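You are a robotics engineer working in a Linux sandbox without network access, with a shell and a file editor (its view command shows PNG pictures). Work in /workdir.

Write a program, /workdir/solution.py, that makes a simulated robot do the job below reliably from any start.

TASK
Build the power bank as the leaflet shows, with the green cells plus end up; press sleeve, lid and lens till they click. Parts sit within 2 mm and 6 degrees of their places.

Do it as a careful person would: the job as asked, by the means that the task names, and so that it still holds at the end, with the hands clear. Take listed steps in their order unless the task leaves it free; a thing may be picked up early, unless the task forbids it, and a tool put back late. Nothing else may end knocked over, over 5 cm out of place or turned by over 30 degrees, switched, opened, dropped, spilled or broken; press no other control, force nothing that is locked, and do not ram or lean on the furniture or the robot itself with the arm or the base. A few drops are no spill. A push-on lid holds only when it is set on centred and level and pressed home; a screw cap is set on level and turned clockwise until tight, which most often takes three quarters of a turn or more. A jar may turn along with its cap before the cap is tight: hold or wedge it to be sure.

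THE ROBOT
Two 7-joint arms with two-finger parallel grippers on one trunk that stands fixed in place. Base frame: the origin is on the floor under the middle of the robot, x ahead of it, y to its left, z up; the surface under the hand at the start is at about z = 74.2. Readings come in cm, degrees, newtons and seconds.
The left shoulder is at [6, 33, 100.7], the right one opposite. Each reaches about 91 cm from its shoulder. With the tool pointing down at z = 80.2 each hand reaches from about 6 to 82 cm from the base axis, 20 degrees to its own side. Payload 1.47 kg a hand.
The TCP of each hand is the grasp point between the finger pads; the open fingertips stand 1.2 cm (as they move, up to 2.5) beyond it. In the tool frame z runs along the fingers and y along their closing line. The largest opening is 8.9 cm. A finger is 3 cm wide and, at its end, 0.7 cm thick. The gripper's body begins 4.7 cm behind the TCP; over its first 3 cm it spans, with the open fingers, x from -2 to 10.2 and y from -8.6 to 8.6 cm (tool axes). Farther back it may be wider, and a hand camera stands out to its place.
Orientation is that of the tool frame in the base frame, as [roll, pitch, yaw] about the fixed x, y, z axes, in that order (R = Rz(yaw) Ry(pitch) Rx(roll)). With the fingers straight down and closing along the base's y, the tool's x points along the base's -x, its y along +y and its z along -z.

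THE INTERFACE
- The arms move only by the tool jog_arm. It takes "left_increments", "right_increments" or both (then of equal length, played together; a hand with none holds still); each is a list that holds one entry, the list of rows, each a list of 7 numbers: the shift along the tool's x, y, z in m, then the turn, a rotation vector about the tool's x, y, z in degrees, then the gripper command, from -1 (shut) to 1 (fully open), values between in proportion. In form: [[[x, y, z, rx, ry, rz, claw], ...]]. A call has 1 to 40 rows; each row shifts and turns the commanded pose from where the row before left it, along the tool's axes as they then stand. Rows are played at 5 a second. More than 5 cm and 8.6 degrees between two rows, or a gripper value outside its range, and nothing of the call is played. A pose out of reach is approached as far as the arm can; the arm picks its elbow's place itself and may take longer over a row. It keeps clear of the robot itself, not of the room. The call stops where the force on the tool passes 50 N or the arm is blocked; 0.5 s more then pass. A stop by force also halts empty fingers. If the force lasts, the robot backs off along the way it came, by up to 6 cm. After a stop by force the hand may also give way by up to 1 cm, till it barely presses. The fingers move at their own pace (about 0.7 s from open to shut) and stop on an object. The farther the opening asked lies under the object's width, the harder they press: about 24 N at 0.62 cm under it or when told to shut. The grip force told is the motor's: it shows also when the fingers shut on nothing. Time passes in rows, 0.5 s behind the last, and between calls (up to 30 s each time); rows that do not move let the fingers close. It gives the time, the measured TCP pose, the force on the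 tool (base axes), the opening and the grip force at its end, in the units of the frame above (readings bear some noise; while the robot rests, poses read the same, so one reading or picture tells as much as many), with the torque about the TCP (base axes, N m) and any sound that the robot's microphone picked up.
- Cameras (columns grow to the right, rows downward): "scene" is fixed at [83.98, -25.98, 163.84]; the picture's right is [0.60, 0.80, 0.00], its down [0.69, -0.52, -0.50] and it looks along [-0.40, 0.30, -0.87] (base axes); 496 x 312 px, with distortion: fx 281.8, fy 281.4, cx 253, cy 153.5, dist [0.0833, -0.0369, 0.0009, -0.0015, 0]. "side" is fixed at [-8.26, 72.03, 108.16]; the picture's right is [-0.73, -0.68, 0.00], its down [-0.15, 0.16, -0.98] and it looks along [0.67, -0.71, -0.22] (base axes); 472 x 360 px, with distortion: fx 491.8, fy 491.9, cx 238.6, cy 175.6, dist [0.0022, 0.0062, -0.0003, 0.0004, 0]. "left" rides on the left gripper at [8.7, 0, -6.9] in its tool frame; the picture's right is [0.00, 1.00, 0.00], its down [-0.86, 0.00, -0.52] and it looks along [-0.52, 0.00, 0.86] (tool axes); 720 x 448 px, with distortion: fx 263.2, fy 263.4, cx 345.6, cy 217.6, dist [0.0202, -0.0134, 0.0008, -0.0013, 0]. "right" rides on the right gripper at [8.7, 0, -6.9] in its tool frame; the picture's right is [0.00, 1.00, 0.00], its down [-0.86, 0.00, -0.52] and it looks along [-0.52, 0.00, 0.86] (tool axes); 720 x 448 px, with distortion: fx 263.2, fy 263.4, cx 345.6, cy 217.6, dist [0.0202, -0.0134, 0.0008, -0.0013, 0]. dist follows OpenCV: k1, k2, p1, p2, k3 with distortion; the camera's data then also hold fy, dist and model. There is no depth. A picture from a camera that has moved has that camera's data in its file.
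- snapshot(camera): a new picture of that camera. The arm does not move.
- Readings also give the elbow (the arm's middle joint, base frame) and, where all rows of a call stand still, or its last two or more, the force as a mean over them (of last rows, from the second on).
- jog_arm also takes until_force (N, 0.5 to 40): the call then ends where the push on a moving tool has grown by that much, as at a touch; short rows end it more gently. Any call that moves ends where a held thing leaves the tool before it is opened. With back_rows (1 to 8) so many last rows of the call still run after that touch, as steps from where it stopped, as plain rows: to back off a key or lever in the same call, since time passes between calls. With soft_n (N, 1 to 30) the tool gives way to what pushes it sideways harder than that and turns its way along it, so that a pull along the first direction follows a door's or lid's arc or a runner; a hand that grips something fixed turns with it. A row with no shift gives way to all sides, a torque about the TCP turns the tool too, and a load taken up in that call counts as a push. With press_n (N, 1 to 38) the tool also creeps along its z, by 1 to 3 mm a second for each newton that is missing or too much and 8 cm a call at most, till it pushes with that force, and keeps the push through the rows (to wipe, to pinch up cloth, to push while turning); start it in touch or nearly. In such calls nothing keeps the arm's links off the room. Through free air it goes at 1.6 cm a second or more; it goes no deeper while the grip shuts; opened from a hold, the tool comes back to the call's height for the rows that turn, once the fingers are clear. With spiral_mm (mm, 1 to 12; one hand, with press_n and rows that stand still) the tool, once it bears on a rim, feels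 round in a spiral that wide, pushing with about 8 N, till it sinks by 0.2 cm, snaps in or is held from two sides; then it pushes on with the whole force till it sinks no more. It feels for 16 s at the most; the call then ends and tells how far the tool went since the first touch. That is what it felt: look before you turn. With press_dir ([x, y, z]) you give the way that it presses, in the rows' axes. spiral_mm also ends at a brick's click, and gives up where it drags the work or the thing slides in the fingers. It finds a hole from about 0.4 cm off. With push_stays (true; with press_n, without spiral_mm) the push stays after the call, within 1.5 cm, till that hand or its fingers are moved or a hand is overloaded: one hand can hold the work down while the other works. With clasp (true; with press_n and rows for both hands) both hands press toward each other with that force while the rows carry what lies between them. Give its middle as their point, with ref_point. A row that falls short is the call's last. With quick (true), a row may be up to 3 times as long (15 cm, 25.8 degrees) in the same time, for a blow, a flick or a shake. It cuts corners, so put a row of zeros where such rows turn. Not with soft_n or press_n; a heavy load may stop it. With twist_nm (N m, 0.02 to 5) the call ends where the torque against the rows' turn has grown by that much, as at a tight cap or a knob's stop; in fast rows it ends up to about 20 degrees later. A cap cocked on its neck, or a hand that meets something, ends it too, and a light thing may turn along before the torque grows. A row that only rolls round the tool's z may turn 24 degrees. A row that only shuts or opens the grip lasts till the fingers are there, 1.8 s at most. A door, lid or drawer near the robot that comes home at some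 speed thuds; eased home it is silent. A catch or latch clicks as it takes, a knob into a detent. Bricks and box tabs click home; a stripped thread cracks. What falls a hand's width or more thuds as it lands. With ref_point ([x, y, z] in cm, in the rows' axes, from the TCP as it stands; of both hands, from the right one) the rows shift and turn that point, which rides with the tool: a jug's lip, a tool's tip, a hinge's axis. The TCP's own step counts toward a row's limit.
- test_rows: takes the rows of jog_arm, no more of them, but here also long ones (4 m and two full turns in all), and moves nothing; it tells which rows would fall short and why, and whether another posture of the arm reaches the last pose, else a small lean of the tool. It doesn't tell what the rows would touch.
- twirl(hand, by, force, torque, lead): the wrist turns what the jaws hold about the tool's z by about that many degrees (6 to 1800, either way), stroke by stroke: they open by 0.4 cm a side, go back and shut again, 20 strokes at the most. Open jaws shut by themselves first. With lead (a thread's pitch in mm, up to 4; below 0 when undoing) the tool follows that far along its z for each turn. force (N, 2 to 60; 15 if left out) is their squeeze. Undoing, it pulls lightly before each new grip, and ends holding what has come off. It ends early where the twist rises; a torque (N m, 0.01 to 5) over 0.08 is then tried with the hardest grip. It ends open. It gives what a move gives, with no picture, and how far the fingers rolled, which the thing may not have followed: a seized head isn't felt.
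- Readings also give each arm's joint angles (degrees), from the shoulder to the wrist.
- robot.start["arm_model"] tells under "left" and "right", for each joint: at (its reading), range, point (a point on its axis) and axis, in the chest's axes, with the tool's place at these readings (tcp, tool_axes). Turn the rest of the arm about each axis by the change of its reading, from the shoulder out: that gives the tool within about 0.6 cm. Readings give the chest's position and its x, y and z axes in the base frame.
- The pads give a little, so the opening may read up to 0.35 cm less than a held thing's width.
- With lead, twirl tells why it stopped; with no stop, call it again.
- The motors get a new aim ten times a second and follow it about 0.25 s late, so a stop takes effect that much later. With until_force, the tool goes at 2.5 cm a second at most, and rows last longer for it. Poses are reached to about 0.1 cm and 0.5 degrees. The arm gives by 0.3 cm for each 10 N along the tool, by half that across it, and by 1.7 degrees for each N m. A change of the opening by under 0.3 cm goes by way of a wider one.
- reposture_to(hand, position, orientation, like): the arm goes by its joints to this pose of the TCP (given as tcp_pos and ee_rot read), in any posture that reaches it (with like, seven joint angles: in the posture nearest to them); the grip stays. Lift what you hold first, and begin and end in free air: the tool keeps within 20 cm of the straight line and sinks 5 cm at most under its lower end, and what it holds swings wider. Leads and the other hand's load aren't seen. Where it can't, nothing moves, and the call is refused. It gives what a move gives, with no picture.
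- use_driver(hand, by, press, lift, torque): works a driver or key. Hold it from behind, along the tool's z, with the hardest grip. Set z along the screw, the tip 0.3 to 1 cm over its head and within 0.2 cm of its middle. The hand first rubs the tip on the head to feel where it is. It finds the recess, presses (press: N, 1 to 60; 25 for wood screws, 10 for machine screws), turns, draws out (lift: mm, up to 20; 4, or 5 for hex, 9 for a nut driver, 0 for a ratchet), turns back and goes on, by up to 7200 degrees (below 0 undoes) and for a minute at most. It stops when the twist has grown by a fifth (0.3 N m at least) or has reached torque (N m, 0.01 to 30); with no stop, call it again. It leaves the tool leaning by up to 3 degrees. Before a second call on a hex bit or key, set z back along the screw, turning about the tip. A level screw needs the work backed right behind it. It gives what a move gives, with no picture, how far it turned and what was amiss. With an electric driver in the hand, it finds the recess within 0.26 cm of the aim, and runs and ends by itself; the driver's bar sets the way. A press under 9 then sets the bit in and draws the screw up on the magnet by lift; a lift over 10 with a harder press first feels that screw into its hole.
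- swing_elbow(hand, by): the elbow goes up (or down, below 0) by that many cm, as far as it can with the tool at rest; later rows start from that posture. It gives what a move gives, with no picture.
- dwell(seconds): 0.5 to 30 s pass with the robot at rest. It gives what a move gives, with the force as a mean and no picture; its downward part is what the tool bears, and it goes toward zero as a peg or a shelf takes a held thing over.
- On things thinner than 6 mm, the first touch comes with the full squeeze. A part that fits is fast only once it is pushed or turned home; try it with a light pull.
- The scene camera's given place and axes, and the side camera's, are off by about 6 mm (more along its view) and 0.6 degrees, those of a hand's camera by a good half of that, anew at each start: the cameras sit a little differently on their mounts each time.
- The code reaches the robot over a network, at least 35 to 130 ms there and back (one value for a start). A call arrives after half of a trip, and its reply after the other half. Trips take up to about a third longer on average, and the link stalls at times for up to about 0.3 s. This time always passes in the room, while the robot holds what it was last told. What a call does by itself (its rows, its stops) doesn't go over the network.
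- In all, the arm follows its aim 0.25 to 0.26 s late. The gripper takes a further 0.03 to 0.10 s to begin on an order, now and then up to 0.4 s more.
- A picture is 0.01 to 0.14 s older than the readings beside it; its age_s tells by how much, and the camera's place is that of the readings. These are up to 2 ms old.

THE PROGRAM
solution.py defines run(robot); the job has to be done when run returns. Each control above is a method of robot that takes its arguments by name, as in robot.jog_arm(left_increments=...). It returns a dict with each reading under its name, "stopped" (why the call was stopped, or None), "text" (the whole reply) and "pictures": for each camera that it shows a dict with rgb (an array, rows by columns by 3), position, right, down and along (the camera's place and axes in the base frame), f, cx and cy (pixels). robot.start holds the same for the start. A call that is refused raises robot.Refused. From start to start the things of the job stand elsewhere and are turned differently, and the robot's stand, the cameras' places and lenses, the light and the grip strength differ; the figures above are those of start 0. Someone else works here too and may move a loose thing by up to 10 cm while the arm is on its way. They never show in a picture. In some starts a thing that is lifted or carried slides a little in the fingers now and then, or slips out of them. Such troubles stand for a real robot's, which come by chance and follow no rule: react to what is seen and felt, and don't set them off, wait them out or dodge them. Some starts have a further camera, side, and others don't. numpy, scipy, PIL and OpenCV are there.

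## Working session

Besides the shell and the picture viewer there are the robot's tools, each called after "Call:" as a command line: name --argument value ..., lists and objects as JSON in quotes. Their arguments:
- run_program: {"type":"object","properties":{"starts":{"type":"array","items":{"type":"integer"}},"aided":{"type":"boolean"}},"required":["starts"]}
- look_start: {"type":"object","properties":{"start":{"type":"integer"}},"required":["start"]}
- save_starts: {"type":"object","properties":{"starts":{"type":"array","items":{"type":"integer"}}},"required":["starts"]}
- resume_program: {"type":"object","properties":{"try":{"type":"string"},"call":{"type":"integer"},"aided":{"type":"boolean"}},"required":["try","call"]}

Start 0 reads:
clock: 0.0
left_tcp_pos: [41.5, 20.44, 102.18]
left_ee_rot: [-180.0, 0.0, 180.0]
left_force: [-0.1, 0.7, -0.5]
left_moment: [-0.05, 0.02, -0.01]
left_gripper_width: 8.86
left_grip_force: 0.1
left_joint angles: [38.0, -20.5, -16.1, 127.6, -5.8, 72.3, -155.3]
left_elbow: [2.67, 37.68, 130.05]
right_tcp_pos: [41.71, -20.08, 108.95]
right_ee_rot: [180.0, 0.0, 180.0]
right_force: [0.1, 0.4, 0.0]
right_moment: [-0.01, 0.0, -0.02]
right_gripper_width: 8.86
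right_grip_force: 0.1
right_joint angles: [62.2, -23.8, -33.5, 115.6, -12.9, 84.7, -147.7]
right_elbow: [4.8, -41.24, 129.24]
chest position: [-0.01, 0.01, 100.69]
chest axes: [[1.0, -0.0002, 0.0], [0.0002, 1.0, 0.0], [0.0, 0.0, 1.0]]
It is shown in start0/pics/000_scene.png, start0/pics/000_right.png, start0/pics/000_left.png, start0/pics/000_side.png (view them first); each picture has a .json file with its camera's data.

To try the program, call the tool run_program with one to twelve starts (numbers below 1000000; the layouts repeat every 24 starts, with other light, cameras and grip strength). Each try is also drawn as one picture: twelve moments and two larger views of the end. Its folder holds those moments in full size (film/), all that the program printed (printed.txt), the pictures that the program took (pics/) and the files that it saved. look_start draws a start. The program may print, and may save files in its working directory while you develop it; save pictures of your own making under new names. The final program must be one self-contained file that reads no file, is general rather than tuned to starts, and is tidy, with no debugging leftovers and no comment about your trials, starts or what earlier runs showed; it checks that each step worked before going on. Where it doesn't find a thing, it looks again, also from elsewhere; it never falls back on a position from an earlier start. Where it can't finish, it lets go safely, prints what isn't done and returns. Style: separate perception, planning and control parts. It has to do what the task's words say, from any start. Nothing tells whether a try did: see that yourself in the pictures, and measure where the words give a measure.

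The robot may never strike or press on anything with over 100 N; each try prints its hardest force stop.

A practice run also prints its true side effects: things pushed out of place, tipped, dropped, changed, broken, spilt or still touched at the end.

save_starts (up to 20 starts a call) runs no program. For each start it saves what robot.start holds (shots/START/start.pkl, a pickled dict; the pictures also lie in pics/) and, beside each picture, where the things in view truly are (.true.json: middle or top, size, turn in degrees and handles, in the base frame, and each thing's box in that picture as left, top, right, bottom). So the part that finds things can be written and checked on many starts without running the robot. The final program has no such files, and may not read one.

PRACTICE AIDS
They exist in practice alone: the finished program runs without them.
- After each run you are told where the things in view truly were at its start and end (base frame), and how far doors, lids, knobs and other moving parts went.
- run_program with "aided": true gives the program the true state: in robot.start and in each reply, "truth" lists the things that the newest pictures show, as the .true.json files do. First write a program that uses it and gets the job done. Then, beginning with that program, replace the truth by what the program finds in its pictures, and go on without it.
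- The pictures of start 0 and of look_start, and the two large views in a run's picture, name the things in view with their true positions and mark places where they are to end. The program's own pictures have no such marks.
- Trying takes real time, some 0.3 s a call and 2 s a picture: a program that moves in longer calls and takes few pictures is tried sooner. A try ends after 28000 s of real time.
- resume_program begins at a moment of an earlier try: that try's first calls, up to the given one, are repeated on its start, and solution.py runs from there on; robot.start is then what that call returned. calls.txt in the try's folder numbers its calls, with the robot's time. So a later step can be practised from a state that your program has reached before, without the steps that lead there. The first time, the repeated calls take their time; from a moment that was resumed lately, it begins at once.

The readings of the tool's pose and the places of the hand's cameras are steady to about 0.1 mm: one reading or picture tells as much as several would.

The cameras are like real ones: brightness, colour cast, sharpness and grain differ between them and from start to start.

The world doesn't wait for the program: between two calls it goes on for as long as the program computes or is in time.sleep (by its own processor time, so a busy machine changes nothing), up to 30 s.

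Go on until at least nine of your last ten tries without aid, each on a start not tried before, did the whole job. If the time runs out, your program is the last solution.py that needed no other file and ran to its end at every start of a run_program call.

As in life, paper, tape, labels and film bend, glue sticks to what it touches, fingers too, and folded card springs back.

```bash
cd /workdir; ls -laR . | head -50; nproc; free -g; python3 -c "import cv2, scipy, numpy; print(cv2.__version__, scipy.__version__, numpy.__version__)"; for f in start0/pics/*.json; do echo $f; cat $f; echo; done
```

```text
.:
total 16
drwxr-xr-x  4 agent agent 4096 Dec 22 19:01 .
drwxr-xr-x 22 root  root  4096 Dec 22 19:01 ..
drwxr-xr-x  2 agent agent 4096 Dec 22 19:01 pics
drwxr-xr-x  3 agent agent 4096 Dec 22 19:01 start0

./pics:
total 8
drwxr-xr-x 2 agent agent 4096 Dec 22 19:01 .
drwxr-xr-x 4 agent agent 4096 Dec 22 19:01 ..

./start0:
total 12
drwxr-xr-x 3 agent agent 4096 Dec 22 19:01 .
drwxr-xr-x 4 agent agent 4096 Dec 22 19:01 ..
drwxr-xr-x 2 agent agent 4096 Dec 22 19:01 pics

./start0/pics:
total 1336
drwxr-xr-x 2 agent agent   4096 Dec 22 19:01 .
drwxr-xr-x 3 agent agent   4096 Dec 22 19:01 ..
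-rw-r--r-- 1 agent agent    274 Jan  1  1970 000_left.json
-rw-r--r-- 1 agent agent 416654 Jan  1  1970 000_left.png
-rw-r--r-- 1 agent agent    275 Jan  1  1970 000_right.json
-rw-r--r-- 1 agent agent 425741 Jan  1  1970 000_right.png
-rw-r--r-- 1 agent agent    274 Jan  1  1970 000_scene.json
-rw-r--r-- 1 agent agent 259010 Jan  1  1970 000_scene.png
-rw-r--r-- 1 agent agent    273 Jan  1  1970 000_side.json
-rw-r--r-- 1 agent agent 237441 Jan  1  1970 000_side.png
2
               total        used        free      shared  buff/cache   available
Mem:               3           0           3           0           0           3
Swap:              0           0           0
4.12.0 1.16.1 2.3.5
start0/pics/000_left.json
{"position": [32.85, 20.48, 109.07], "right": [0.0037, 1.0, -0.0005], "down": [0.8558, -0.0029, 0.5173], "along": [0.5173, -0.0024, -0.8558], "f": 263.2, "cx": 345.6, "cy": 217.6, "fy": 263.4, "dist": [0.0202, -0.0134, 0.0008, -0.0013, 0], "model": "radial", "age_s": 0.094}
start0/pics/000_right.json
{"position": [32.97, -20.05, 115.85], "right": [0.0037, 1.0, -0.0006], "down": [0.8555, -0.0028, 0.5178], "along": [0.5178, -0.0025, -0.8555], "f": 263.2, "cx": 345.6, "cy": 217.6, "fy": 263.4, "dist": [0.0202, -0.0134, 0.0008, -0.0013, 0], "model": "radial", "age_s": 0.075}
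start0/pics/000_scene.json
{"position": [83.98, -25.98, 163.84], "right": [0.603, 0.7977, 0.0], "down": [0.6912, -0.5225, -0.4993], "along": [-0.3983, 0.3011, -0.8664], "f": 281.8, "cx": 253.0, "cy": 153.5, "fy": 281.4, "dist": [0.0833, -0.0369, 0.0009, -0.0015, 0], "model": "radial", "age_s": 0.089}
start0/pics/000_side.json
{"position": [-8.26, 72.03, 108.16], "right": [-0.731, -0.6824, 0.0], "down": [-0.1507, 0.1614, -0.9753], "along": [0.6655, -0.713, -0.2208], "f": 491.8, "cx": 238.6, "cy": 175.6, "fy": 491.9, "dist": [0.0022, 0.0062, -0.0003, 0.0004, 0], "model": "radial", "age_s": 0.075}
```

View /workdir/start0/pics/000_scene.png

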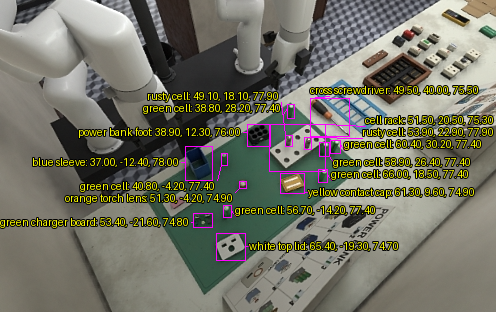

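View /workdir/start0/pics/000_right.png

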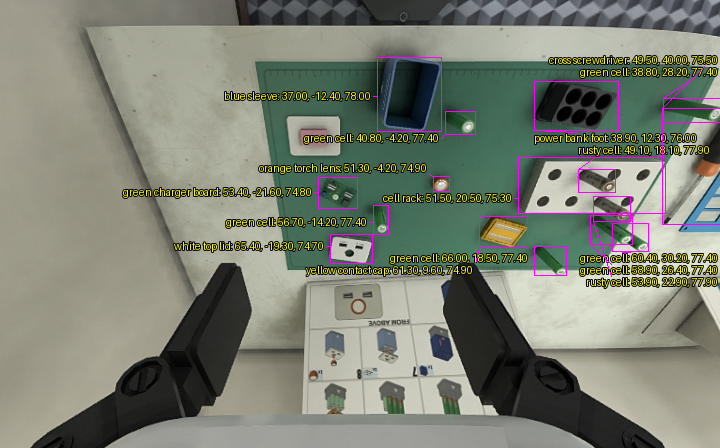

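View /workdir/start0/pics/000_left.png

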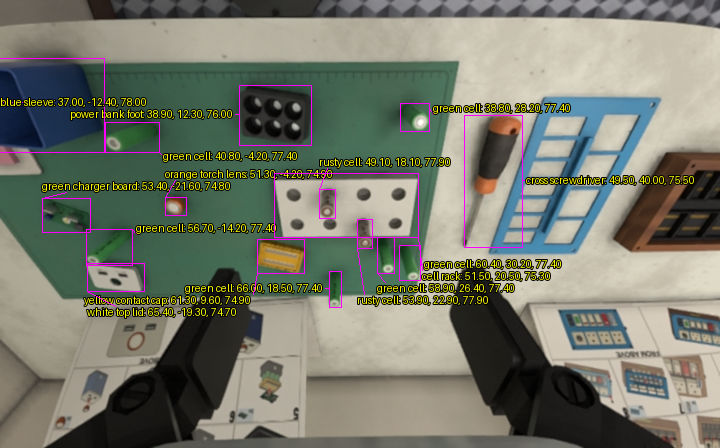

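View /workdir/start0/pics/000_side.png

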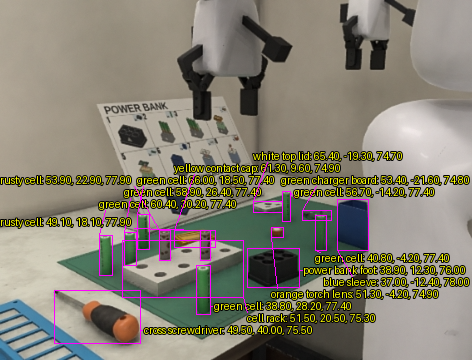

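Call:
save_starts --starts '[0,1,2,3,4,5,6,7,8,9,10,11]'

```text
shots/0: start.pkl, pics/000_scene.true.json, pics/000_right.true.json, pics/000_left.true.json, pics/000_side.true.json
shots/1: start.pkl, pics/000_scene.true.json, pics/000_right.true.json, pics/000_left.true.json, pics/000_side.true.json
shots/2: start.pkl, pics/000_scene.true.json, pics/000_right.true.json, pics/000_left.true.json, pics/000_side.true.json
shots/3: start.pkl, pics/000_scene.true.json, pics/000_right.true.json, pics/000_left.true.json, pics/000_side.true.json
shots/4: start.pkl, pics/000_scene.true.json, pics/000_right.true.json, pics/000_left.true.json, pics/000_side.true.json
shots/5: start.pkl, pics/000_scene.true.json, pics/000_right.true.json, pics/000_left.true.json, pics/000_side.true.json
shots/6: start.pkl, pics/000_scene.true.json, pics/000_right.true.json, pics/000_left.true.json, pics/000_side.true.json
shots/7: start.pkl, pics/000_scene.true.json, pics/000_right.true.json, pics/000_left.true.json, pics/000_side.true.json
shots/8: start.pkl, pics/000_scene.true.json, pics/000_right.true.json, pics/000_left.true.json, pics/000_side.true.json
shots/9: start.pkl, pics/000_scene.true.json, pics/000_right.true.json, pics/000_left.true.json, pics/000_side.true.json
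shots/10: start.pkl, pics/000_scene.true.json, pics/000_right.true.json, pics/000_left.true.json, pics/000_side.true.json
shots/11: start.pkl, pics/000_scene.true.json, pics/000_right.true.json, pics/000_left.true.json, pics/000_side.true.json
```

```bash
cd /workdir; ls -R shots/0; cat shots/0/pics/000_scene.true.json; echo; python3 -c "
import pickle
s=pickle.load(open('shots/0/start.pkl','rb'))
for k,v in s.items():
    if k=='pictures':
        for c,p in v.items(): print(c,{a:(b if a!='rgb' else b.shape) for a,b in p.items()})
    else: print(k,':',v)
"
```

```text
shots/0:
pics
start.pkl

shots/0/pics:
000_left.json
000_left.png
000_left.true.json
000_right.json
000_right.png
000_right.true.json
000_scene.json
000_scene.png
000_scene.true.json
000_side.json
000_side.png
000_side.true.json
{"time_s": 0.0, "things": [{"name": "power bank foot", "centre": [38.9, 12.3, 76.0], "size": [7.6, 5.4, 3.6], "yaw": 82.0, "tilt": 0, "foot_top_z": [74.2, 77.8], "box": [247, 124, 270, 146]}, {"name": "green cell", "centre": [60.4, 30.2, 77.4], "size": [1.8, 1.8, 6.5], "yaw": -48.0, "tilt": 0, "foot_top_z": [74.2, 80.7], "box": [330, 140, 340, 153]}, {"name": "green cell", "centre": [38.8, 28.2, 77.4], "size": [1.8, 1.8, 6.5], "yaw": 45.0, "tilt": 0, "foot_top_z": [74.2, 80.7], "box": [287, 104, 294, 118]}, {"name": "green cell", "centre": [40.8, -4.2, 77.4], "size": [1.8, 1.8, 6.5], "yaw": -129.0, "tilt": 0, "foot_top_z": [74.2, 80.7], "box": [221, 153, 227, 165]}, {"name": "green cell", "centre": [58.9, 26.4, 77.4], "size": [1.8, 1.8, 6.5], "yaw": 90.0, "tilt": 0, "foot_top_z": [74.2, 80.7], "box": [319, 142, 329, 156]}, {"name": "green cell", "centre": [66.0, 18.5, 77.4], "size": [1.8, 1.8, 6.5], "yaw": -149.0, "tilt": 0, "foot_top_z": [74.2, 80.7], "box": [318, 169, 327, 182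]}, {"name": "green cell", "centre": [56.7, -14.2, 77.4], "size": [1.8, 1.8, 6.5], "yaw": -176.0, "tilt": 0, "foot_top_z": [74.2, 80.7], "box": [223, 205, 231, 217]}, {"name": "yellow contact cap", "centre": [61.3, 9.6, 74.9], "size": [7.0, 4.8, 1.4], "yaw": 73.0, "tilt": 0, "foot_top_z": [74.2, 75.5], "box": [280, 173, 304, 193]}, {"name": "green charger board", "centre": [53.4, -21.6, 74.8], "size": [5.8, 3.8, 1.3], "yaw": -118.0, "tilt": 0, "foot_top_z": [74.2, 75.5], "box": [193, 213, 212, 227]}, {"name": "blue sleeve", "centre": [37.0, -12.4, 78.0], "size": [7.6, 5.4, 7.7], "yaw": -7.0, "tilt": 0, "foot_top_z": [74.2, 81.9], "box": [185, 146, 212, 180]}, {"name": "white top lid", "centre": [65.4, -19.3, 74.7], "size": [7.6, 5.4, 1.0], "yaw": -100.0, "tilt": 0, "foot_top_z": [74.2, 75.2], "box": [216, 233, 245, 260]}, {"name": "orange torch lens", "centre": [51.3, -4.2, 74.9], "size": [2.4, 2.4, 1.5], "yaw": -53.0, "tilt": 0, "foot_top_z": [74.2, 75.7], "box": [239, 181, 246, 188]}, {"name": "rusty cell", "centre": [49.1, 18.1, 77.9], "size": [1.8, 1.8, 6.5], "yaw": -90.0, "tilt": 0, "foot_top_z": [74.7, 81.2], "box": [285, 135, 292, 146]}, {"name": "rusty cell", "centre": [53.9, 22.9, 77.9], "size": [1.8, 1.8, 6.5], "yaw": -90.0, "tilt": 0, "foot_top_z": [74.7, 81.2], "box": [304, 137, 311, 149]}, {"name": "cell rack", "centre": [51.5, 20.5, 75.3], "size": [19.0, 9.2, 2.3], "yaw": -90.0, "tilt": 0, "foot_top_z": [74.2, 76.5], "box": [269, 124, 325, 171]}, {"name": "cross screwdriver", "centre": [49.5, 40.0, 75.5], "size": [20.4, 3.4, 3.1], "yaw": 0.0, "tilt": 0, "foot_top_z": [74.0, 77.1], "handles": [[43.9, 40.0, 75.5]], "box": [310, 98, 349, 136]}]}
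stopped : None
text : clock: 0.0
left_tcp_pos: [41.5, 20.44, 102.18]
left_ee_rot: [-180.0, 0.0, 180.0]
left_force: [-0.1, 0.7, -0.5]
left_moment: [-0.05, 0.02, -0.01]
left_gripper_width: 8.86
left_grip_force: 0.1
left_joint angles: [38.0, -20.5, -16.1, 127.6, -5.8, 72.3, -155.3]
left_elbow: [2.67, 37.68, 130.05]
right_tcp_pos: [41.71, -20.08, 108.95]
right_ee_rot: [180.0, 0.0, 180.0]
right_force: [0.1, 0.4, 0.0]
right_moment: [-0.01, 0.0, -0.02]
right_gripper_width: 8.86
right_grip_force: 0.1
right_joint angles: [62.2, -23.8, -33.5, 115.6, -12.9, 84.7, -147.7]
right_elbow: [4.8, -41.24, 129.24]
chest position: [-0.01, 0.01, 100.69]
chest axes: [[1.0, -0.0002, 0.0], [0.0002, 1.0, 0.0], [0.0, 0.0, 1.0]]
clock : 0.0
left_tcp_pos : [41.5, 20.44, 102.18]
left_ee_rot : [-180.0, 0.0, 180.0]
left_force : [-0.1, 0.7, -0.5]
left_moment : [-0.05, 0.02, -0.01]
left_gripper_width : 8.86
left_grip_force : 0.1
left_joint angles : [38.0, -20.5, -16.1, 127.6, -5.8, 72.3, -155.3]
left_elbow : [2.67, 37.68, 130.05]
right_tcp_pos : [41.71, -20.08, 108.95]
right_ee_rot : [180.0, 0.0, 180.0]
right_force : [0.1, 0.4, 0.0]
right_moment : [-0.01, 0.0, -0.02]
right_gripper_width : 8.86
right_grip_force : 0.1
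right_joint angles : [62.2, -23.8, -33.5, 115.6, -12.9, 84.7, -147.7]
right_elbow : [4.8, -41.24, 129.24]
chest position : [-0.01, 0.01, 100.69]
chest axes : [[1.0, -0.0002, 0.0], [0.0002, 1.0, 0.0], [0.0, 0.0, 1.0]]
scene {'position': array([ 83.98, -25.98, 163.84]), 'right': array([0.603 , 0.7977, 0.    ]), 'down': array([ 0.6912, -0.5225, -0.4993]), 'along': array([-0.3983,  0.3011, -0.8664]), 'f': 281.8, 'cx': 253.0, 'cy': 153.5, 'fy': 281.4, 'dist': array([ 0.0833, -0.0369,  0.0009, -0.0015,  0.    ]), 'model': 'radial', 'age_s': 0.089, 'rgb': (312, 496, 3)}
right {'position': array([ 32.97, -20.05, 115.85]), 'right': array([ 3.7e-03,  1.0e+00, -6.0e-04]), 'down': array([ 0.8555, -0.0028,  0.5178]), 'along': array([ 0.5178, -0.0025, -0.8555]), 'f': 263.2, 'cx': 345.6, 'cy': 217.6, 'fy': 263.4, 'dist': array([ 0.0202, -0.0134,  0.0008, -0.0013,  0.    ]), 'model': 'radial', 'age_s': 0.075, 'rgb': (448, 720, 3)}
left {'position': array([ 32.85,  20.48, 109.07]), 'right': array([ 3.7e-03,  1.0e+00, -5.0e-04]), 'down': array([ 0.8558, -0.0029,  0.5173]), 'along': array([ 0.5173, -0.0024, -0.8558]), 'f': 263.2, 'cx': 345.6, 'cy': 217.6, 'fy': 263.4, 'dist': array([ 0.0202, -0.0134,  0.0008, -0.0013,  0.    ]), 'model': 'radial', 'age_s': 0.094, 'rgb': (448, 720, 3)}
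side {'position': array([ -8.26,  72.03, 108.16]), 'right': array([-0.731 , -0.6824,  0.    ]), 'down': array([-0.1507,  0.1614, -0.9753]), 'along': array([ 0.6655, -0.713 , -0.2208]), 'f': 491.8, 'cx': 238.6, 'cy': 175.6, 'fy': 491.9, 'dist': array([ 0.0022,  0.0062, -0.0003,  0.0004,  0.    ]), 'model': 'radial', 'age_s': 0.075, 'rgb': (360, 472, 3)}
arm_model : {'left': {'at': [38.04, -20.55, -16.05, 127.59, -5.84, 72.31, -155.27], 'range': [[-175.0, 175.0], [-116.0, 118.0], [-175.0, 175.0], [-3.0, 181.0], [-175.0, 175.0], [-95.0, 178.0], [-175.0, 175.0]], 'point': [[6.0, 33.0, 0.0], [6.0, 33.0, 0.0], [-2.1, 39.34, 27.44], [2.52, 37.57, 29.21], [34.61, 23.65, 26.14], [34.61, 23.65, 26.14], [41.51, 20.46, 16.44]], 'axis': [[0.0, 0.0, -1.0], [0.6163, 0.7875, 0.0], [0.2764, -0.2163, -0.9364], [0.3884, 0.9164, -0.097], [-0.8652, 0.3989, 0.3039], [0.4186, 0.9082, 0.0], [0.0, 0.0, 1.0]], 'slides': [False, False, False, False, False, False, False], 'tcp': [41.51, 20.46, 1.46], 'tool_axes': [[-1.0, 0.0003, 0.0], [0.0003, 1.0, 0.0], [0.0, 0.0, -1.0]]}, 'right': {'at': [62.24, -23.75, -33.47, 115.62, -12.9, 84.67, -147.7], 'range': [[-175.0, 175.0], [-116.0, 118.0], [-175.0, 175.0], [-3.0, 181.0], [-175.0, 175.0], [-95.0, 178.0], [-175.0, 175.0]], 'point': [[6.0, -33.0, 0.0], [6.0, -33.0, 0.0], [0.5, -43.44, 26.82], [4.93, -41.24, 28.58], [35.28, -24.12, 32.93], [35.28, -24.12, 32.93], [41.71, -20.06, 23.23]], 'axis': [[0.0, 0.0, 1.0], [-0.8849, 0.4657, 0.0], [-0.1876, -0.3564, 0.9153], [-0.5032, 0.8352, 0.2221], [0.8418, 0.5318, -0.0928], [-0.5341, 0.8454, -0.0002], [0.0002, 0.0, -1.0]], 'slides': [False, False, False, False, False, False, False], 'tcp': [41.71, -20.06, 8.25], 'tool_axes': [[-1.0, 0.0002, -0.0002], [0.0002, 1.0, 0.0], [0.0002, 0.0, -1.0]]}}
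```

Call:
save_starts --starts '[12,13,14,15,16,17,18,19,20,21,22,23]'

```text
shots/12: start.pkl, pics/000_scene.true.json, pics/000_right.true.json, pics/000_left.true.json, pics/000_side.true.json
shots/13: start.pkl, pics/000_scene.true.json, pics/000_right.true.json, pics/000_left.true.json, pics/000_side.true.json
shots/14: start.pkl, pics/000_scene.true.json, pics/000_right.true.json, pics/000_left.true.json, pics/000_side.true.json
shots/15: start.pkl, pics/000_scene.true.json, pics/000_right.true.json, pics/000_left.true.json, pics/000_side.true.json
shots/16: start.pkl, pics/000_scene.true.json, pics/000_right.true.json, pics/000_left.true.json, pics/000_side.true.json
shots/17: start.pkl, pics/000_scene.true.json, pics/000_right.true.json, pics/000_left.true.json, pics/000_side.true.json
shots/18: start.pkl, pics/000_scene.true.json, pics/000_right.true.json, pics/000_left.true.json, pics/000_side.true.json
shots/19: start.pkl, pics/000_scene.true.json, pics/000_right.true.json, pics/000_left.true.json, pics/000_side.true.json
shots/20: start.pkl, pics/000_scene.true.json, pics/000_right.true.json, pics/000_left.true.json, pics/000_side.true.json
shots/21: start.pkl, pics/000_scene.true.json, pics/000_right.true.json, pics/000_left.true.json, pics/000_side.true.json
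shots/22: start.pkl, pics/000_scene.true.json, pics/000_right.true.json, pics/000_left.true.json, pics/000_side.true.json
shots/23: start.pkl, pics/000_scene.true.json, pics/000_right.true.json, pics/000_left.true.json, pics/000_side.true.json
```

```bash
cd /workdir; mkdir -p dev; cat > dev/summ.py <<'E'
import pickle,json,glob,numpy as np
for i in range(24):
    s=pickle.load(open(f'shots/{i}/start.pkl','rb'))
    th={}
    for c in s['pictures']:
        for t in json.load(open(f'shots/{i}/pics/000_{c}.true.json'))['things']:
            th[(t['name'],tuple(t['centre']))]=t
    print('==',i,list(s['pictures']),s['left_tcp_pos'],s['left_ee_rot'],s['right_tcp_pos'],s['right_ee_rot'],s['chest position'])
    for k in sorted(th):
        t=th[k]; print('   ',t['name'],t['centre'],t['size'],t['yaw'],t['tilt'],t['foot_top_z'])
E
python3 dev/summ.py > dev/summ.txt; head -120 dev/summ.txt; grep == dev/summ.txt
```

```text
== 0 ['scene', 'right', 'left', 'side'] [41.5, 20.44, 102.18] [-180.0, 0.0, 180.0] [41.71, -20.08, 108.95] [180.0, 0.0, 180.0] [-0.01, 0.01, 100.69]
    blue sleeve [37.0, -12.4, 78.0] [7.6, 5.4, 7.7] -7.0 0 [74.2, 81.9]
    cell rack [51.5, 20.5, 75.3] [19.0, 9.2, 2.3] -90.0 0 [74.2, 76.5]
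    cross screwdriver [49.5, 40.0, 75.5] [20.4, 3.4, 3.1] 0.0 0 [74.0, 77.1]
    green cell [38.8, 28.2, 77.4] [1.8, 1.8, 6.5] 45.0 0 [74.2, 80.7]
    green cell [40.8, -4.2, 77.4] [1.8, 1.8, 6.5] -129.0 0 [74.2, 80.7]
    green cell [56.7, -14.2, 77.4] [1.8, 1.8, 6.5] -176.0 0 [74.2, 80.7]
    green cell [58.9, 26.4, 77.4] [1.8, 1.8, 6.5] 90.0 0 [74.2, 80.7]
    green cell [60.4, 30.2, 77.4] [1.8, 1.8, 6.5] -48.0 0 [74.2, 80.7]
    green cell [66.0, 18.5, 77.4] [1.8, 1.8, 6.5] -149.0 0 [74.2, 80.7]
    green charger board [53.4, -21.6, 74.8] [5.8, 3.8, 1.3] -118.0 0 [74.2, 75.5]
    orange torch lens [51.3, -4.2, 74.9] [2.4, 2.4, 1.5] -53.0 0 [74.2, 75.7]
    power bank foot [38.9, 12.3, 76.0] [7.6, 5.4, 3.6] 82.0 0 [74.2, 77.8]
    rusty cell [49.1, 18.1, 77.9] [1.8, 1.8, 6.5] -90.0 0 [74.7, 81.2]
    rusty cell [53.9, 22.9, 77.9] [1.8, 1.8, 6.5] -90.0 0 [74.7, 81.2]
    white top lid [65.4, -19.3, 74.7] [7.6, 5.4, 1.0] -100.0 0 [74.2, 75.2]
    yellow contact cap [61.3, 9.6, 74.9] [7.0, 4.8, 1.4] 73.0 0 [74.2, 75.5]
== 1 ['scene', 'right', 'left', 'side'] [38.36, 7.89, 105.53] [180.0, 0.0, 180.0] [41.3, -27.95, 109.59] [180.0, 0.0, 180.0] [0.01, -0.0, 100.7]
    blue sleeve [60.9, -21.9, 78.0] [7.6, 5.4, 7.7] 173.0 0 [74.2, 81.9]
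    cell rack [56.5, 15.5, 75.3] [19.0, 9.2, 2.3] -90.0 0 [74.2, 76.5]
    green cell [40.0, 19.7, 77.4] [1.8, 1.8, 6.5] -91.0 0 [74.2, 80.7]
    green cell [46.4, 9.8, 77.4] [1.8, 1.8, 6.5] 91.0 0 [74.2, 80.7]
    green cell [47.5, -1.0, 77.4] [1.8, 1.8, 6.5] 54.0 0 [74.2, 80.7]
    green cell [48.4, -20.2, 77.4] [1.8, 1.8, 6.5] -118.0 0 [74.2, 80.7]
    green cell [66.7, 11.5, 77.4] [1.8, 1.8, 6.5] -27.0 0 [74.2, 80.7]
    green cell [73.7, 21.5, 77.4] [1.8, 1.8, 6.5] -7.0 0 [74.2, 80.7]
    green charger board [66.6, -11.8, 74.8] [5.8, 3.8, 1.3] 95.0 0 [74.2, 75.5]
    orange torch lens [39.8, -25.8, 74.9] [2.4, 2.4, 1.5] 49.0 0 [74.2, 75.7]
    parts stand [48.5, -30.0, 74.8] [8.0, 6.0, 1.2] -90.0 0 [74.2, 75.4]
    power bank foot [57.7, -8.2, 76.0] [7.6, 5.4, 3.6] -61.0 0 [74.2, 77.8]
    rusty cell [54.1, 13.1, 77.9] [1.8, 1.8, 6.5] -90.0 0 [74.7, 81.2]
    rusty cell [58.9, 17.9, 77.9] [1.8, 1.8, 6.5] -90.0 0 [74.7, 81.2]
    white top lid [67.0, 3.3, 74.7] [7.6, 5.4, 1.0] -84.0 0 [74.2, 75.2]
    yellow contact cap [64.8, -36.1, 74.9] [7.0, 4.8, 1.4] -2.0 0 [74.2, 75.6]
== 2 ['scene', 'right', 'left', 'side'] [37.64, 10.81, 107.15] [180.0, 0.0, 180.0] [47.41, -26.87, 101.21] [180.0, 0.0, -180.0] [0.01, 0.02, 100.73]
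    blue sleeve [58.2, -0.2, 78.0] [7.6, 5.4, 7.7] 46.0 0 [74.2, 81.9]
    cell rack [51.4, 16.6, 75.3] [19.0, 9.2, 2.3] -86.0 0 [74.2, 76.5]
    green cell [41.3, 16.5, 77.4] [1.8, 1.8, 6.5] -54.0 0 [74.2, 80.7]
    green cell [48.8, -21.5, 77.4] [1.8, 1.8, 6.5] 109.0 0 [74.2, 80.7]
    green cell [48.9, 18.8, 77.9] [1.8, 1.8, 6.5] -86.0 0 [74.7, 81.2]
    green cell [59.6, 18.0, 77.4] [1.8, 1.8, 6.5] 179.0 0 [74.2, 80.7]
    green cell [68.1, -6.3, 77.4] [1.8, 1.8, 6.5] -88.0 0 [74.2, 80.7]
    green cell [75.6, 16.1, 74.9] [1.8, 1.8, 6.5] 102.0 90 [73.6, 76.2]
    green charger board [61.3, -15.3, 74.8] [5.8, 3.8, 1.3] 71.0 0 [74.2, 75.5]
    orange torch lens [64.3, -32.2, 74.9] [2.4, 2.4, 1.5] -63.0 0 [74.2, 75.7]
    parts stand [43.5, -30.0, 74.8] [8.0, 6.0, 1.2] -90.0 0 [74.2, 75.4]
    power bank foot [43.5, -0.6, 76.0] [7.6, 5.4, 3.6] 95.0 0 [74.2, 77.8]
    rusty cell [49.2, 14.0, 77.9] [1.8, 1.8, 6.5] -86.0 0 [74.7, 81.2]
    rusty cell [53.7, 19.1, 77.9] [1.8, 1.8, 6.5] -86.0 0 [74.7, 81.2]
    white top lid [35.3, -28.7, 74.7] [7.6, 5.4, 1.0] 78.0 0 [74.2, 75.2]
    yellow contact cap [37.9, -16.7, 74.9] [7.0, 4.8, 1.4] -100.0 0 [74.2, 75.5]
== 3 ['scene', 'right', 'left', 'side'] [42.8, 17.6, 106.74] [180.0, 0.0, -180.0] [37.21, -12.26, 106.88] [180.0, 0.0, 180.0] [-0.01, 0.01, 100.7]
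    blue sleeve [67.4, -3.1, 78.0] [7.6, 5.4, 7.7] 2.0 0 [74.2, 81.9]
    cell rack [61.5, 25.5, 75.3] [19.0, 9.2, 2.3] -90.0 0 [74.2, 76.5]
    green cell [50.8, 29.5, 77.4] [1.8, 1.8, 6.5] 142.0 0 [74.2, 80.7]
    green cell [61.6, 40.1, 74.9] [1.8, 1.8, 6.5] 110.0 90 [73.7, 76.0]
    green cell [63.4, -9.4, 77.4] [1.8, 1.8, 6.5] 102.0 0 [74.2, 80.7]
    green cell [70.7, 34.5, 77.4] [1.8, 1.8, 6.5] -23.0 0 [74.2, 80.7]
    green cell [75.3, -5.0, 77.4] [1.8, 1.8, 6.5] -71.0 0 [74.2, 80.7]
    green cell [78.1, 14.5, 77.4] [1.8, 1.8, 6.5] -124.0 0 [74.2, 80.7]
    green charger board [49.1, 15.3, 74.8] [5.8, 3.8, 1.3] 143.0 0 [74.2, 75.5]
    orange torch lens [51.1, 23.4, 74.9] [2.4, 2.4, 1.5] 14.0 0 [74.2, 75.7]
    parts stand [53.5, -20.0, 74.8] [8.0, 6.0, 1.2] -90.0 0 [74.2, 75.4]
    power bank foot [63.4, 8.5, 76.0] [7.6, 5.4, 3.6] -164.0 0 [74.2, 77.8]
    rusty cell [59.1, 23.1, 77.9] [1.8, 1.8, 6.5] -90.0 0 [74.7, 81.2]
    rusty cell [63.9, 27.9, 77.9] [1.8, 1.8, 6.5] -90.0 0 [74.7, 81.2]
    white top lid [75.2, -12.1, 74.7] [7.6, 5.4, 1.0] -78.0 0 [74.2, 75.2]
    yellow contact cap [49.2, 3.0, 74.9] [7.0, 4.8, 1.4] -58.0 0 [74.2, 75.5]
== 4 ['scene', 'right', 'left', 'side'] [41.62, 26.51, 108.45] [-180.0, 0.0, -180.0] [44.51, -12.66, 100.82] [-180.0, 0.0, 180.0] [0.01, -0.01, 100.71]
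    blue sleeve [61.7, -7.9, 78.0] [7.6, 5.4, 7.7] -107.0 0 [74.2, 81.9]
    cell rack [51.5, 25.5, 75.3] [19.0, 9.2, 2.3] -90.0 0 [74.2, 76.5]
    green cell [37.4, 27.7, 77.4] [1.8, 1.8, 6.5] 113.0 0 [74.2, 80.7]
    green cell [45.0, 41.8, 76.4] [1.8, 1.8, 6.5] 74.0 59 [73.8, 79.0]
    green cell [49.1, 10.3, 77.4] [1.8, 1.8, 6.5] 146.0 0 [74.2, 80.7]
    green cell [58.4, 22.5, 77.4] [1.8, 1.8, 6.5] -156.0 0 [74.2, 80.7]
    green cell [59.5, 3.7, 77.4] [1.8, 1.8, 6.5] 100.0 0 [74.2, 80.7]
    green cell [62.4, 36.7, 77.4] [1.8, 1.8, 6.5] 152.0 0 [74.2, 80.7]
    green charger board [55.1, -22.2, 74.8] [5.8, 3.8, 1.3] -7.0 0 [74.2, 75.5]
    orange torch lens [63.8, 6.7, 74.9] [2.4, 2.4, 1.5] 90.0 0 [74.2, 75.7]
    parts stand [43.5, -20.0, 74.8] [8.0, 6.0, 1.2] -90.0 0 [74.2, 75.4]
    power bank foot [65.6, 14.8, 76.0] [7.6, 5.4, 3.6] 53.0 0 [74.2, 77.8]
    rusty cell [49.1, 23.1, 77.9] [1.8, 1.8, 6.5] -90.0 0 [74.7, 81.2]
    rusty cell [53.9, 27.9, 77.9] [1.8, 1.8, 6.5] -90.0 0 [74.7, 81.2]
    white top lid [34.4, -19.5, 74.7] [7.6, 5.4, 1.0] -51.0 0 [74.2, 75.2]
    yellow contact cap [48.9, -1.0, 74.9] [7.0, 4.8, 1.4] 148.0 0 [74.2, 75.5]
== 5 ['scene', 'right', 'left', 'side'] [44.17, 13.76, 103.85] [-180.0, 0.0, -180.0] [42.37, -18.6, 101.71] [-180.0, 0.0, 180.0] [-0.01, 0.0, 100.71]
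    blue sleeve [73.1, 5.6, 78.0] [7.6, 5.4, 7.7] -153.0 0 [74.2, 81.9]
    cell rack [61.7, 21.7, 75.3] [19.0, 9.2, 2.3] -84.0 0 [74.2, 76.5]
    green cell [44.8, 30.5, 77.4] [1.8, 1.8, 6.5] -12.0 0 [74.2, 80.7]
    green cell [55.3, 7.4, 77.4] [1.8, 1.8, 6.5] 170.0 0 [74.2, 80.7]
    green cell [61.8, -1.1, 77.4] [1.8, 1.8, 6.5] -131.0 0 [74.2, 80.7]
    green cell [64.2, -13.3, 77.4] [1.8, 1.8, 6.5] 54.0 0 [74.2, 80.7]
    green cell [71.5, 14.8, 75.1] [1.8, 1.8, 6.5] 93.0 90 [74.0, 76.2]
    green cell [72.0, 29.4, 77.4] [1.8, 1.8, 6.5] -126.0 0 [74.2, 80.7]
    green charger board [56.4, -12.4, 75.1] [5.8, 3.8, 1.3] 145.0 6 [74.2, 75.9]
    orange torch lens [61.4, 3.1, 74.9] [2.4, 2.4, 1.5] 82.0 0 [74.2, 75.7]
    parts stand [54.7, -18.0, 74.8] [8.0, 6.0, 1.2] -116.0 0 [74.2, 75.4]
    power bank foot [52.4, -2.4, 76.0] [7.6, 5.4, 3.6] 166.0 0 [74.2, 77.8]
    rusty cell [59.6, 19.1, 77.9] [1.8, 1.8, 6.5] -84.0 0 [74.7, 81.2]
    rusty cell [63.9, 24.4, 77.9] [1.8, 1.8, 6.5] -84.0 0 [74.7, 81.2]
    white top lid [46.8, -29.5, 74.7] [7.6, 5.4, 1.0] -175.0 0 [74.2, 75.2]
    yellow contact cap [70.7, -27.2, 74.9] [7.0, 4.8, 1.4] 56.0 0 [74.2, 75.5]
== 6 ['scene', 'right', 'left', 'side'] [41.91, 19.65, 104.94] [-180.0, 0.0, -180.0] [45.93, -24.84, 99.49] [-180.0, 0.0, 180.0] [-0.01, 0.0, 100.69]
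    blue sleeve [66.7, -18.8, 78.0] [7.6, 5.4, 7.7] -89.0 0 [74.2, 81.9]
    cell rack [52.8, 20.3, 75.3] [19.0, 9.2, 2.3] -88.0 0 [74.2, 76.5]
    green cell [42.6, 25.1, 77.4] [1.8, 1.8, 6.5] -95.0 0 [74.2, 80.7]
    green cell [48.0, 36.9, 76.2] [1.8, 1.8, 6.5] -130.0 64 [73.8, 78.6]
    green cell [51.6, 8.5, 77.4] [1.8, 1.8, 6.5] 174.0 0 [74.2, 80.7]
    green cell [54.4, -1.0, 77.4] [1.8, 1.8, 6.5] 88.0 0 [74.2, 80.7]
    green cell [55.3, 18.0, 77.9] [1.8, 1.8, 6.5] -88.0 0 [74.7, 81.2]
    green cell [61.3, 26.1, 77.4] [1.8, 1.8, 6.5] 108.0 0 [74.2, 80.7]
    green charger board [53.5, -18.2, 75.8] [5.8, 3.8, 1.3] 12.0 0 [75.2, 76.5]
    orange torch lens [37.8, -9.4, 74.9] [2.4, 2.4, 1.5] -149.0 0 [74.2, 75.7]
    parts stand [43.5, -25.0, 74.8] [8.0, 6.0, 1.2] -90.0 0 [74.2, 75.4]
    power bank foot [45.5, 2.9, 76.0] [7.6, 5.4, 3.6] 175.0 0 [74.2, 77.8]
    rusty cell [50.5, 17.8, 77.9] [1.8, 1.8, 6.5] -88.0 0 [74.7, 81.2]
    rusty cell [55.1, 22.8, 77.9] [1.8, 1.8, 6.5] -88.0 0 [74.7, 81.2]
    white top lid [55.3, -17.6, 74.7] [7.6, 5.4, 1.0] -102.0 0 [74.2, 75.2]
    yellow contact cap [61.4, -3.4, 74.9] [7.0, 4.8, 1.4] 104.0 0 [74.2, 75.5]
== 7 ['scene', 'right', 'left', 'side'] [43.77, 14.99, 99.22] [180.0, 0.0, -180.0] [37.05, -12.7, 107.37] [-180.0, 0.0, 180.0] [-0.0, -0.01, 100.7]
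== 0 ['scene', 'right', 'left', 'side'] [41.5, 20.44, 102.18] [-180.0, 0.0, 180.0] [41.71, -20.08, 108.95] [180.0, 0.0, 180.0] [-0.01, 0.01, 100.69]
== 1 ['scene', 'right', 'left', 'side'] [38.36, 7.89, 105.53] [180.0, 0.0, 180.0] [41.3, -27.95, 109.59] [180.0, 0.0, 180.0] [0.01, -0.0, 100.7]
== 2 ['scene', 'right', 'left', 'side'] [37.64, 10.81, 107.15] [180.0, 0.0, 180.0] [47.41, -26.87, 101.21] [180.0, 0.0, -180.0] [0.01, 0.02, 100.73]
== 3 ['scene', 'right', 'left', 'side'] [42.8, 17.6, 106.74] [180.0, 0.0, -180.0] [37.21, -12.26, 106.88] [180.0, 0.0, 180.0] [-0.01, 0.01, 100.7]
== 4 ['scene', 'right', 'left', 'side'] [41.62, 26.51, 108.45] [-180.0, 0.0, -180.0] [44.51, -12.66, 100.82] [-180.0, 0.0, 180.0] [0.01, -0.01, 100.71]
== 5 ['scene', 'right', 'left', 'side'] [44.17, 13.76, 103.85] [-180.0, 0.0, -180.0] [42.37, -18.6, 101.71] [-180.0, 0.0, 180.0] [-0.01, 0.0, 100.71]
== 6 ['scene', 'right', 'left', 'side'] [41.91, 19.65, 104.94] [-180.0, 0.0, -180.0] [45.93, -24.84, 99.49] [-180.0, 0.0, 180.0] [-0.01, 0.0, 100.69]
== 7 ['scene', 'right', 'left', 'side'] [43.77, 14.99, 99.22] [180.0, 0.0, -180.0] [37.05, -12.7, 107.37] [-180.0, 0.0, 180.0] [-0.0, -0.01, 100.7]
== 8 ['scene', 'right', 'left', 'side'] [30.39, 64.78, 99.3] [-180.0, 0.0, -180.0] [48.26, -8.61, 106.62] [180.0, 0.0, -180.0] [0.03, -0.01, 100.7]
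== 9 ['scene', 'right', 'left', 'side'] [38.05, 9.23, 105.8] [-180.0, 0.0, 180.0] [42.77, -17.66, 103.71] [-180.0, 0.0, -180.0] [-0.0, 0.0, 100.69]
== 10 ['scene', 'right', 'left', 'side'] [53.03, 26.19, 99.79] [180.0, 0.0, -180.0] [37.57, -11.1, 106.41] [-180.0, 0.0, -180.0] [0.01, -0.0, 100.71]
== 11 ['scene', 'right', 'left', 'side'] [46.28, -0.81, 104.15] [-180.0, 0.0, 180.0] [42.87, -33.31, 103.14] [-180.0, 0.0, 180.0] [0.01, 0.0, 100.7]
== 12 ['scene', 'right', 'left', 'side'] [42.54, 27.18, 100.43] [-180.0, 0.0, 180.0] [44.57, -12.44, 98.68] [-180.0, 0.0, 180.0] [-0.01, 0.0, 100.69]
== 13 ['scene', 'right', 'left', 'side'] [43.23, 16.58, 107.37] [-180.0, 0.0, -180.0] [40.53, -22.34, 105.53] [180.0, 0.0, -180.0] [0.0, 0.01, 100.7]
== 14 ['scene', 'right', 'left', 'side'] [43.32, 16.3, 99.45] [-180.0, 0.0, 180.0] [44.07, -21.41, 108.85] [180.0, 0.0, -180.0] [0.01, 0.01, 100.7]
== 15 ['scene', 'right', 'left', 'side'] [45.09, 10.43, 100.87] [-180.0, 0.0, -180.0] [48.74, -29.97, 99.51] [180.0, 0.1, 180.0] [-0.0, -0.01, 100.7]
== 16 ['scene', 'right', 'left', 'side'] [38.11, 26.21, 109.43] [180.0, 0.1, -179.9] [45.28, -9.64, 105.41] [-180.0, 0.0, 180.0] [-0.02, 0.0, 100.7]
== 17 ['scene', 'right', 'left', 'side'] [38.51, 7.05, 109.26] [180.0, 0.0, -180.0] [45.38, -29.55, 104.64] [180.0, 0.0, 180.0] [-0.02, -0.01, 100.71]
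== 18 ['scene', 'right', 'left', 'side'] [37.72, 10.52, 106.31] [-180.0, 0.0, 180.0] [41.23, -21.03, 108.6] [-180.0, 0.0, -180.0] [-0.01, -0.01, 100.71]
== 19 ['scene', 'right', 'left', 'side'] [43.62, 15.54, 100.44] [180.0, 0.0, -180.0] [44.3, -25.63, 101.44] [-180.0, 0.0, 180.0] [-0.01, 0.01, 100.68]
== 20 ['scene', 'right', 'left', 'side'] [44.12, 13.87, 100.69] [-180.0, 0.0, 180.0] [42.38, -26.35, 103.88] [-180.0, 0.0, 180.0] [0.01, 0.02, 100.7]
== 21 ['scene', 'right', 'left', 'side'] [42.31, 18.78, 100.94] [-180.0, 0.0, 180.0] [41.38, -20.75, 107.8] [-180.0, 0.0, -180.0] [-0.01, 0.0, 100.71]
== 22 ['scene', 'right', 'left', 'side'] [42.61, 18.05, 100.21] [-180.0, 0.0, 180.0] [40.81, -21.83, 109.61] [180.0, 0.0, -180.0] [0.0, 0.0, 100.72]
== 23 ['scene', 'right', 'left', 'side'] [43.45, 31.04, 103.76] [180.0, 0.0, 180.0] [45.64, -7.74, 104.14] [180.0, 0.0, 180.0] [-0.01, -0.01, 100.7]
```

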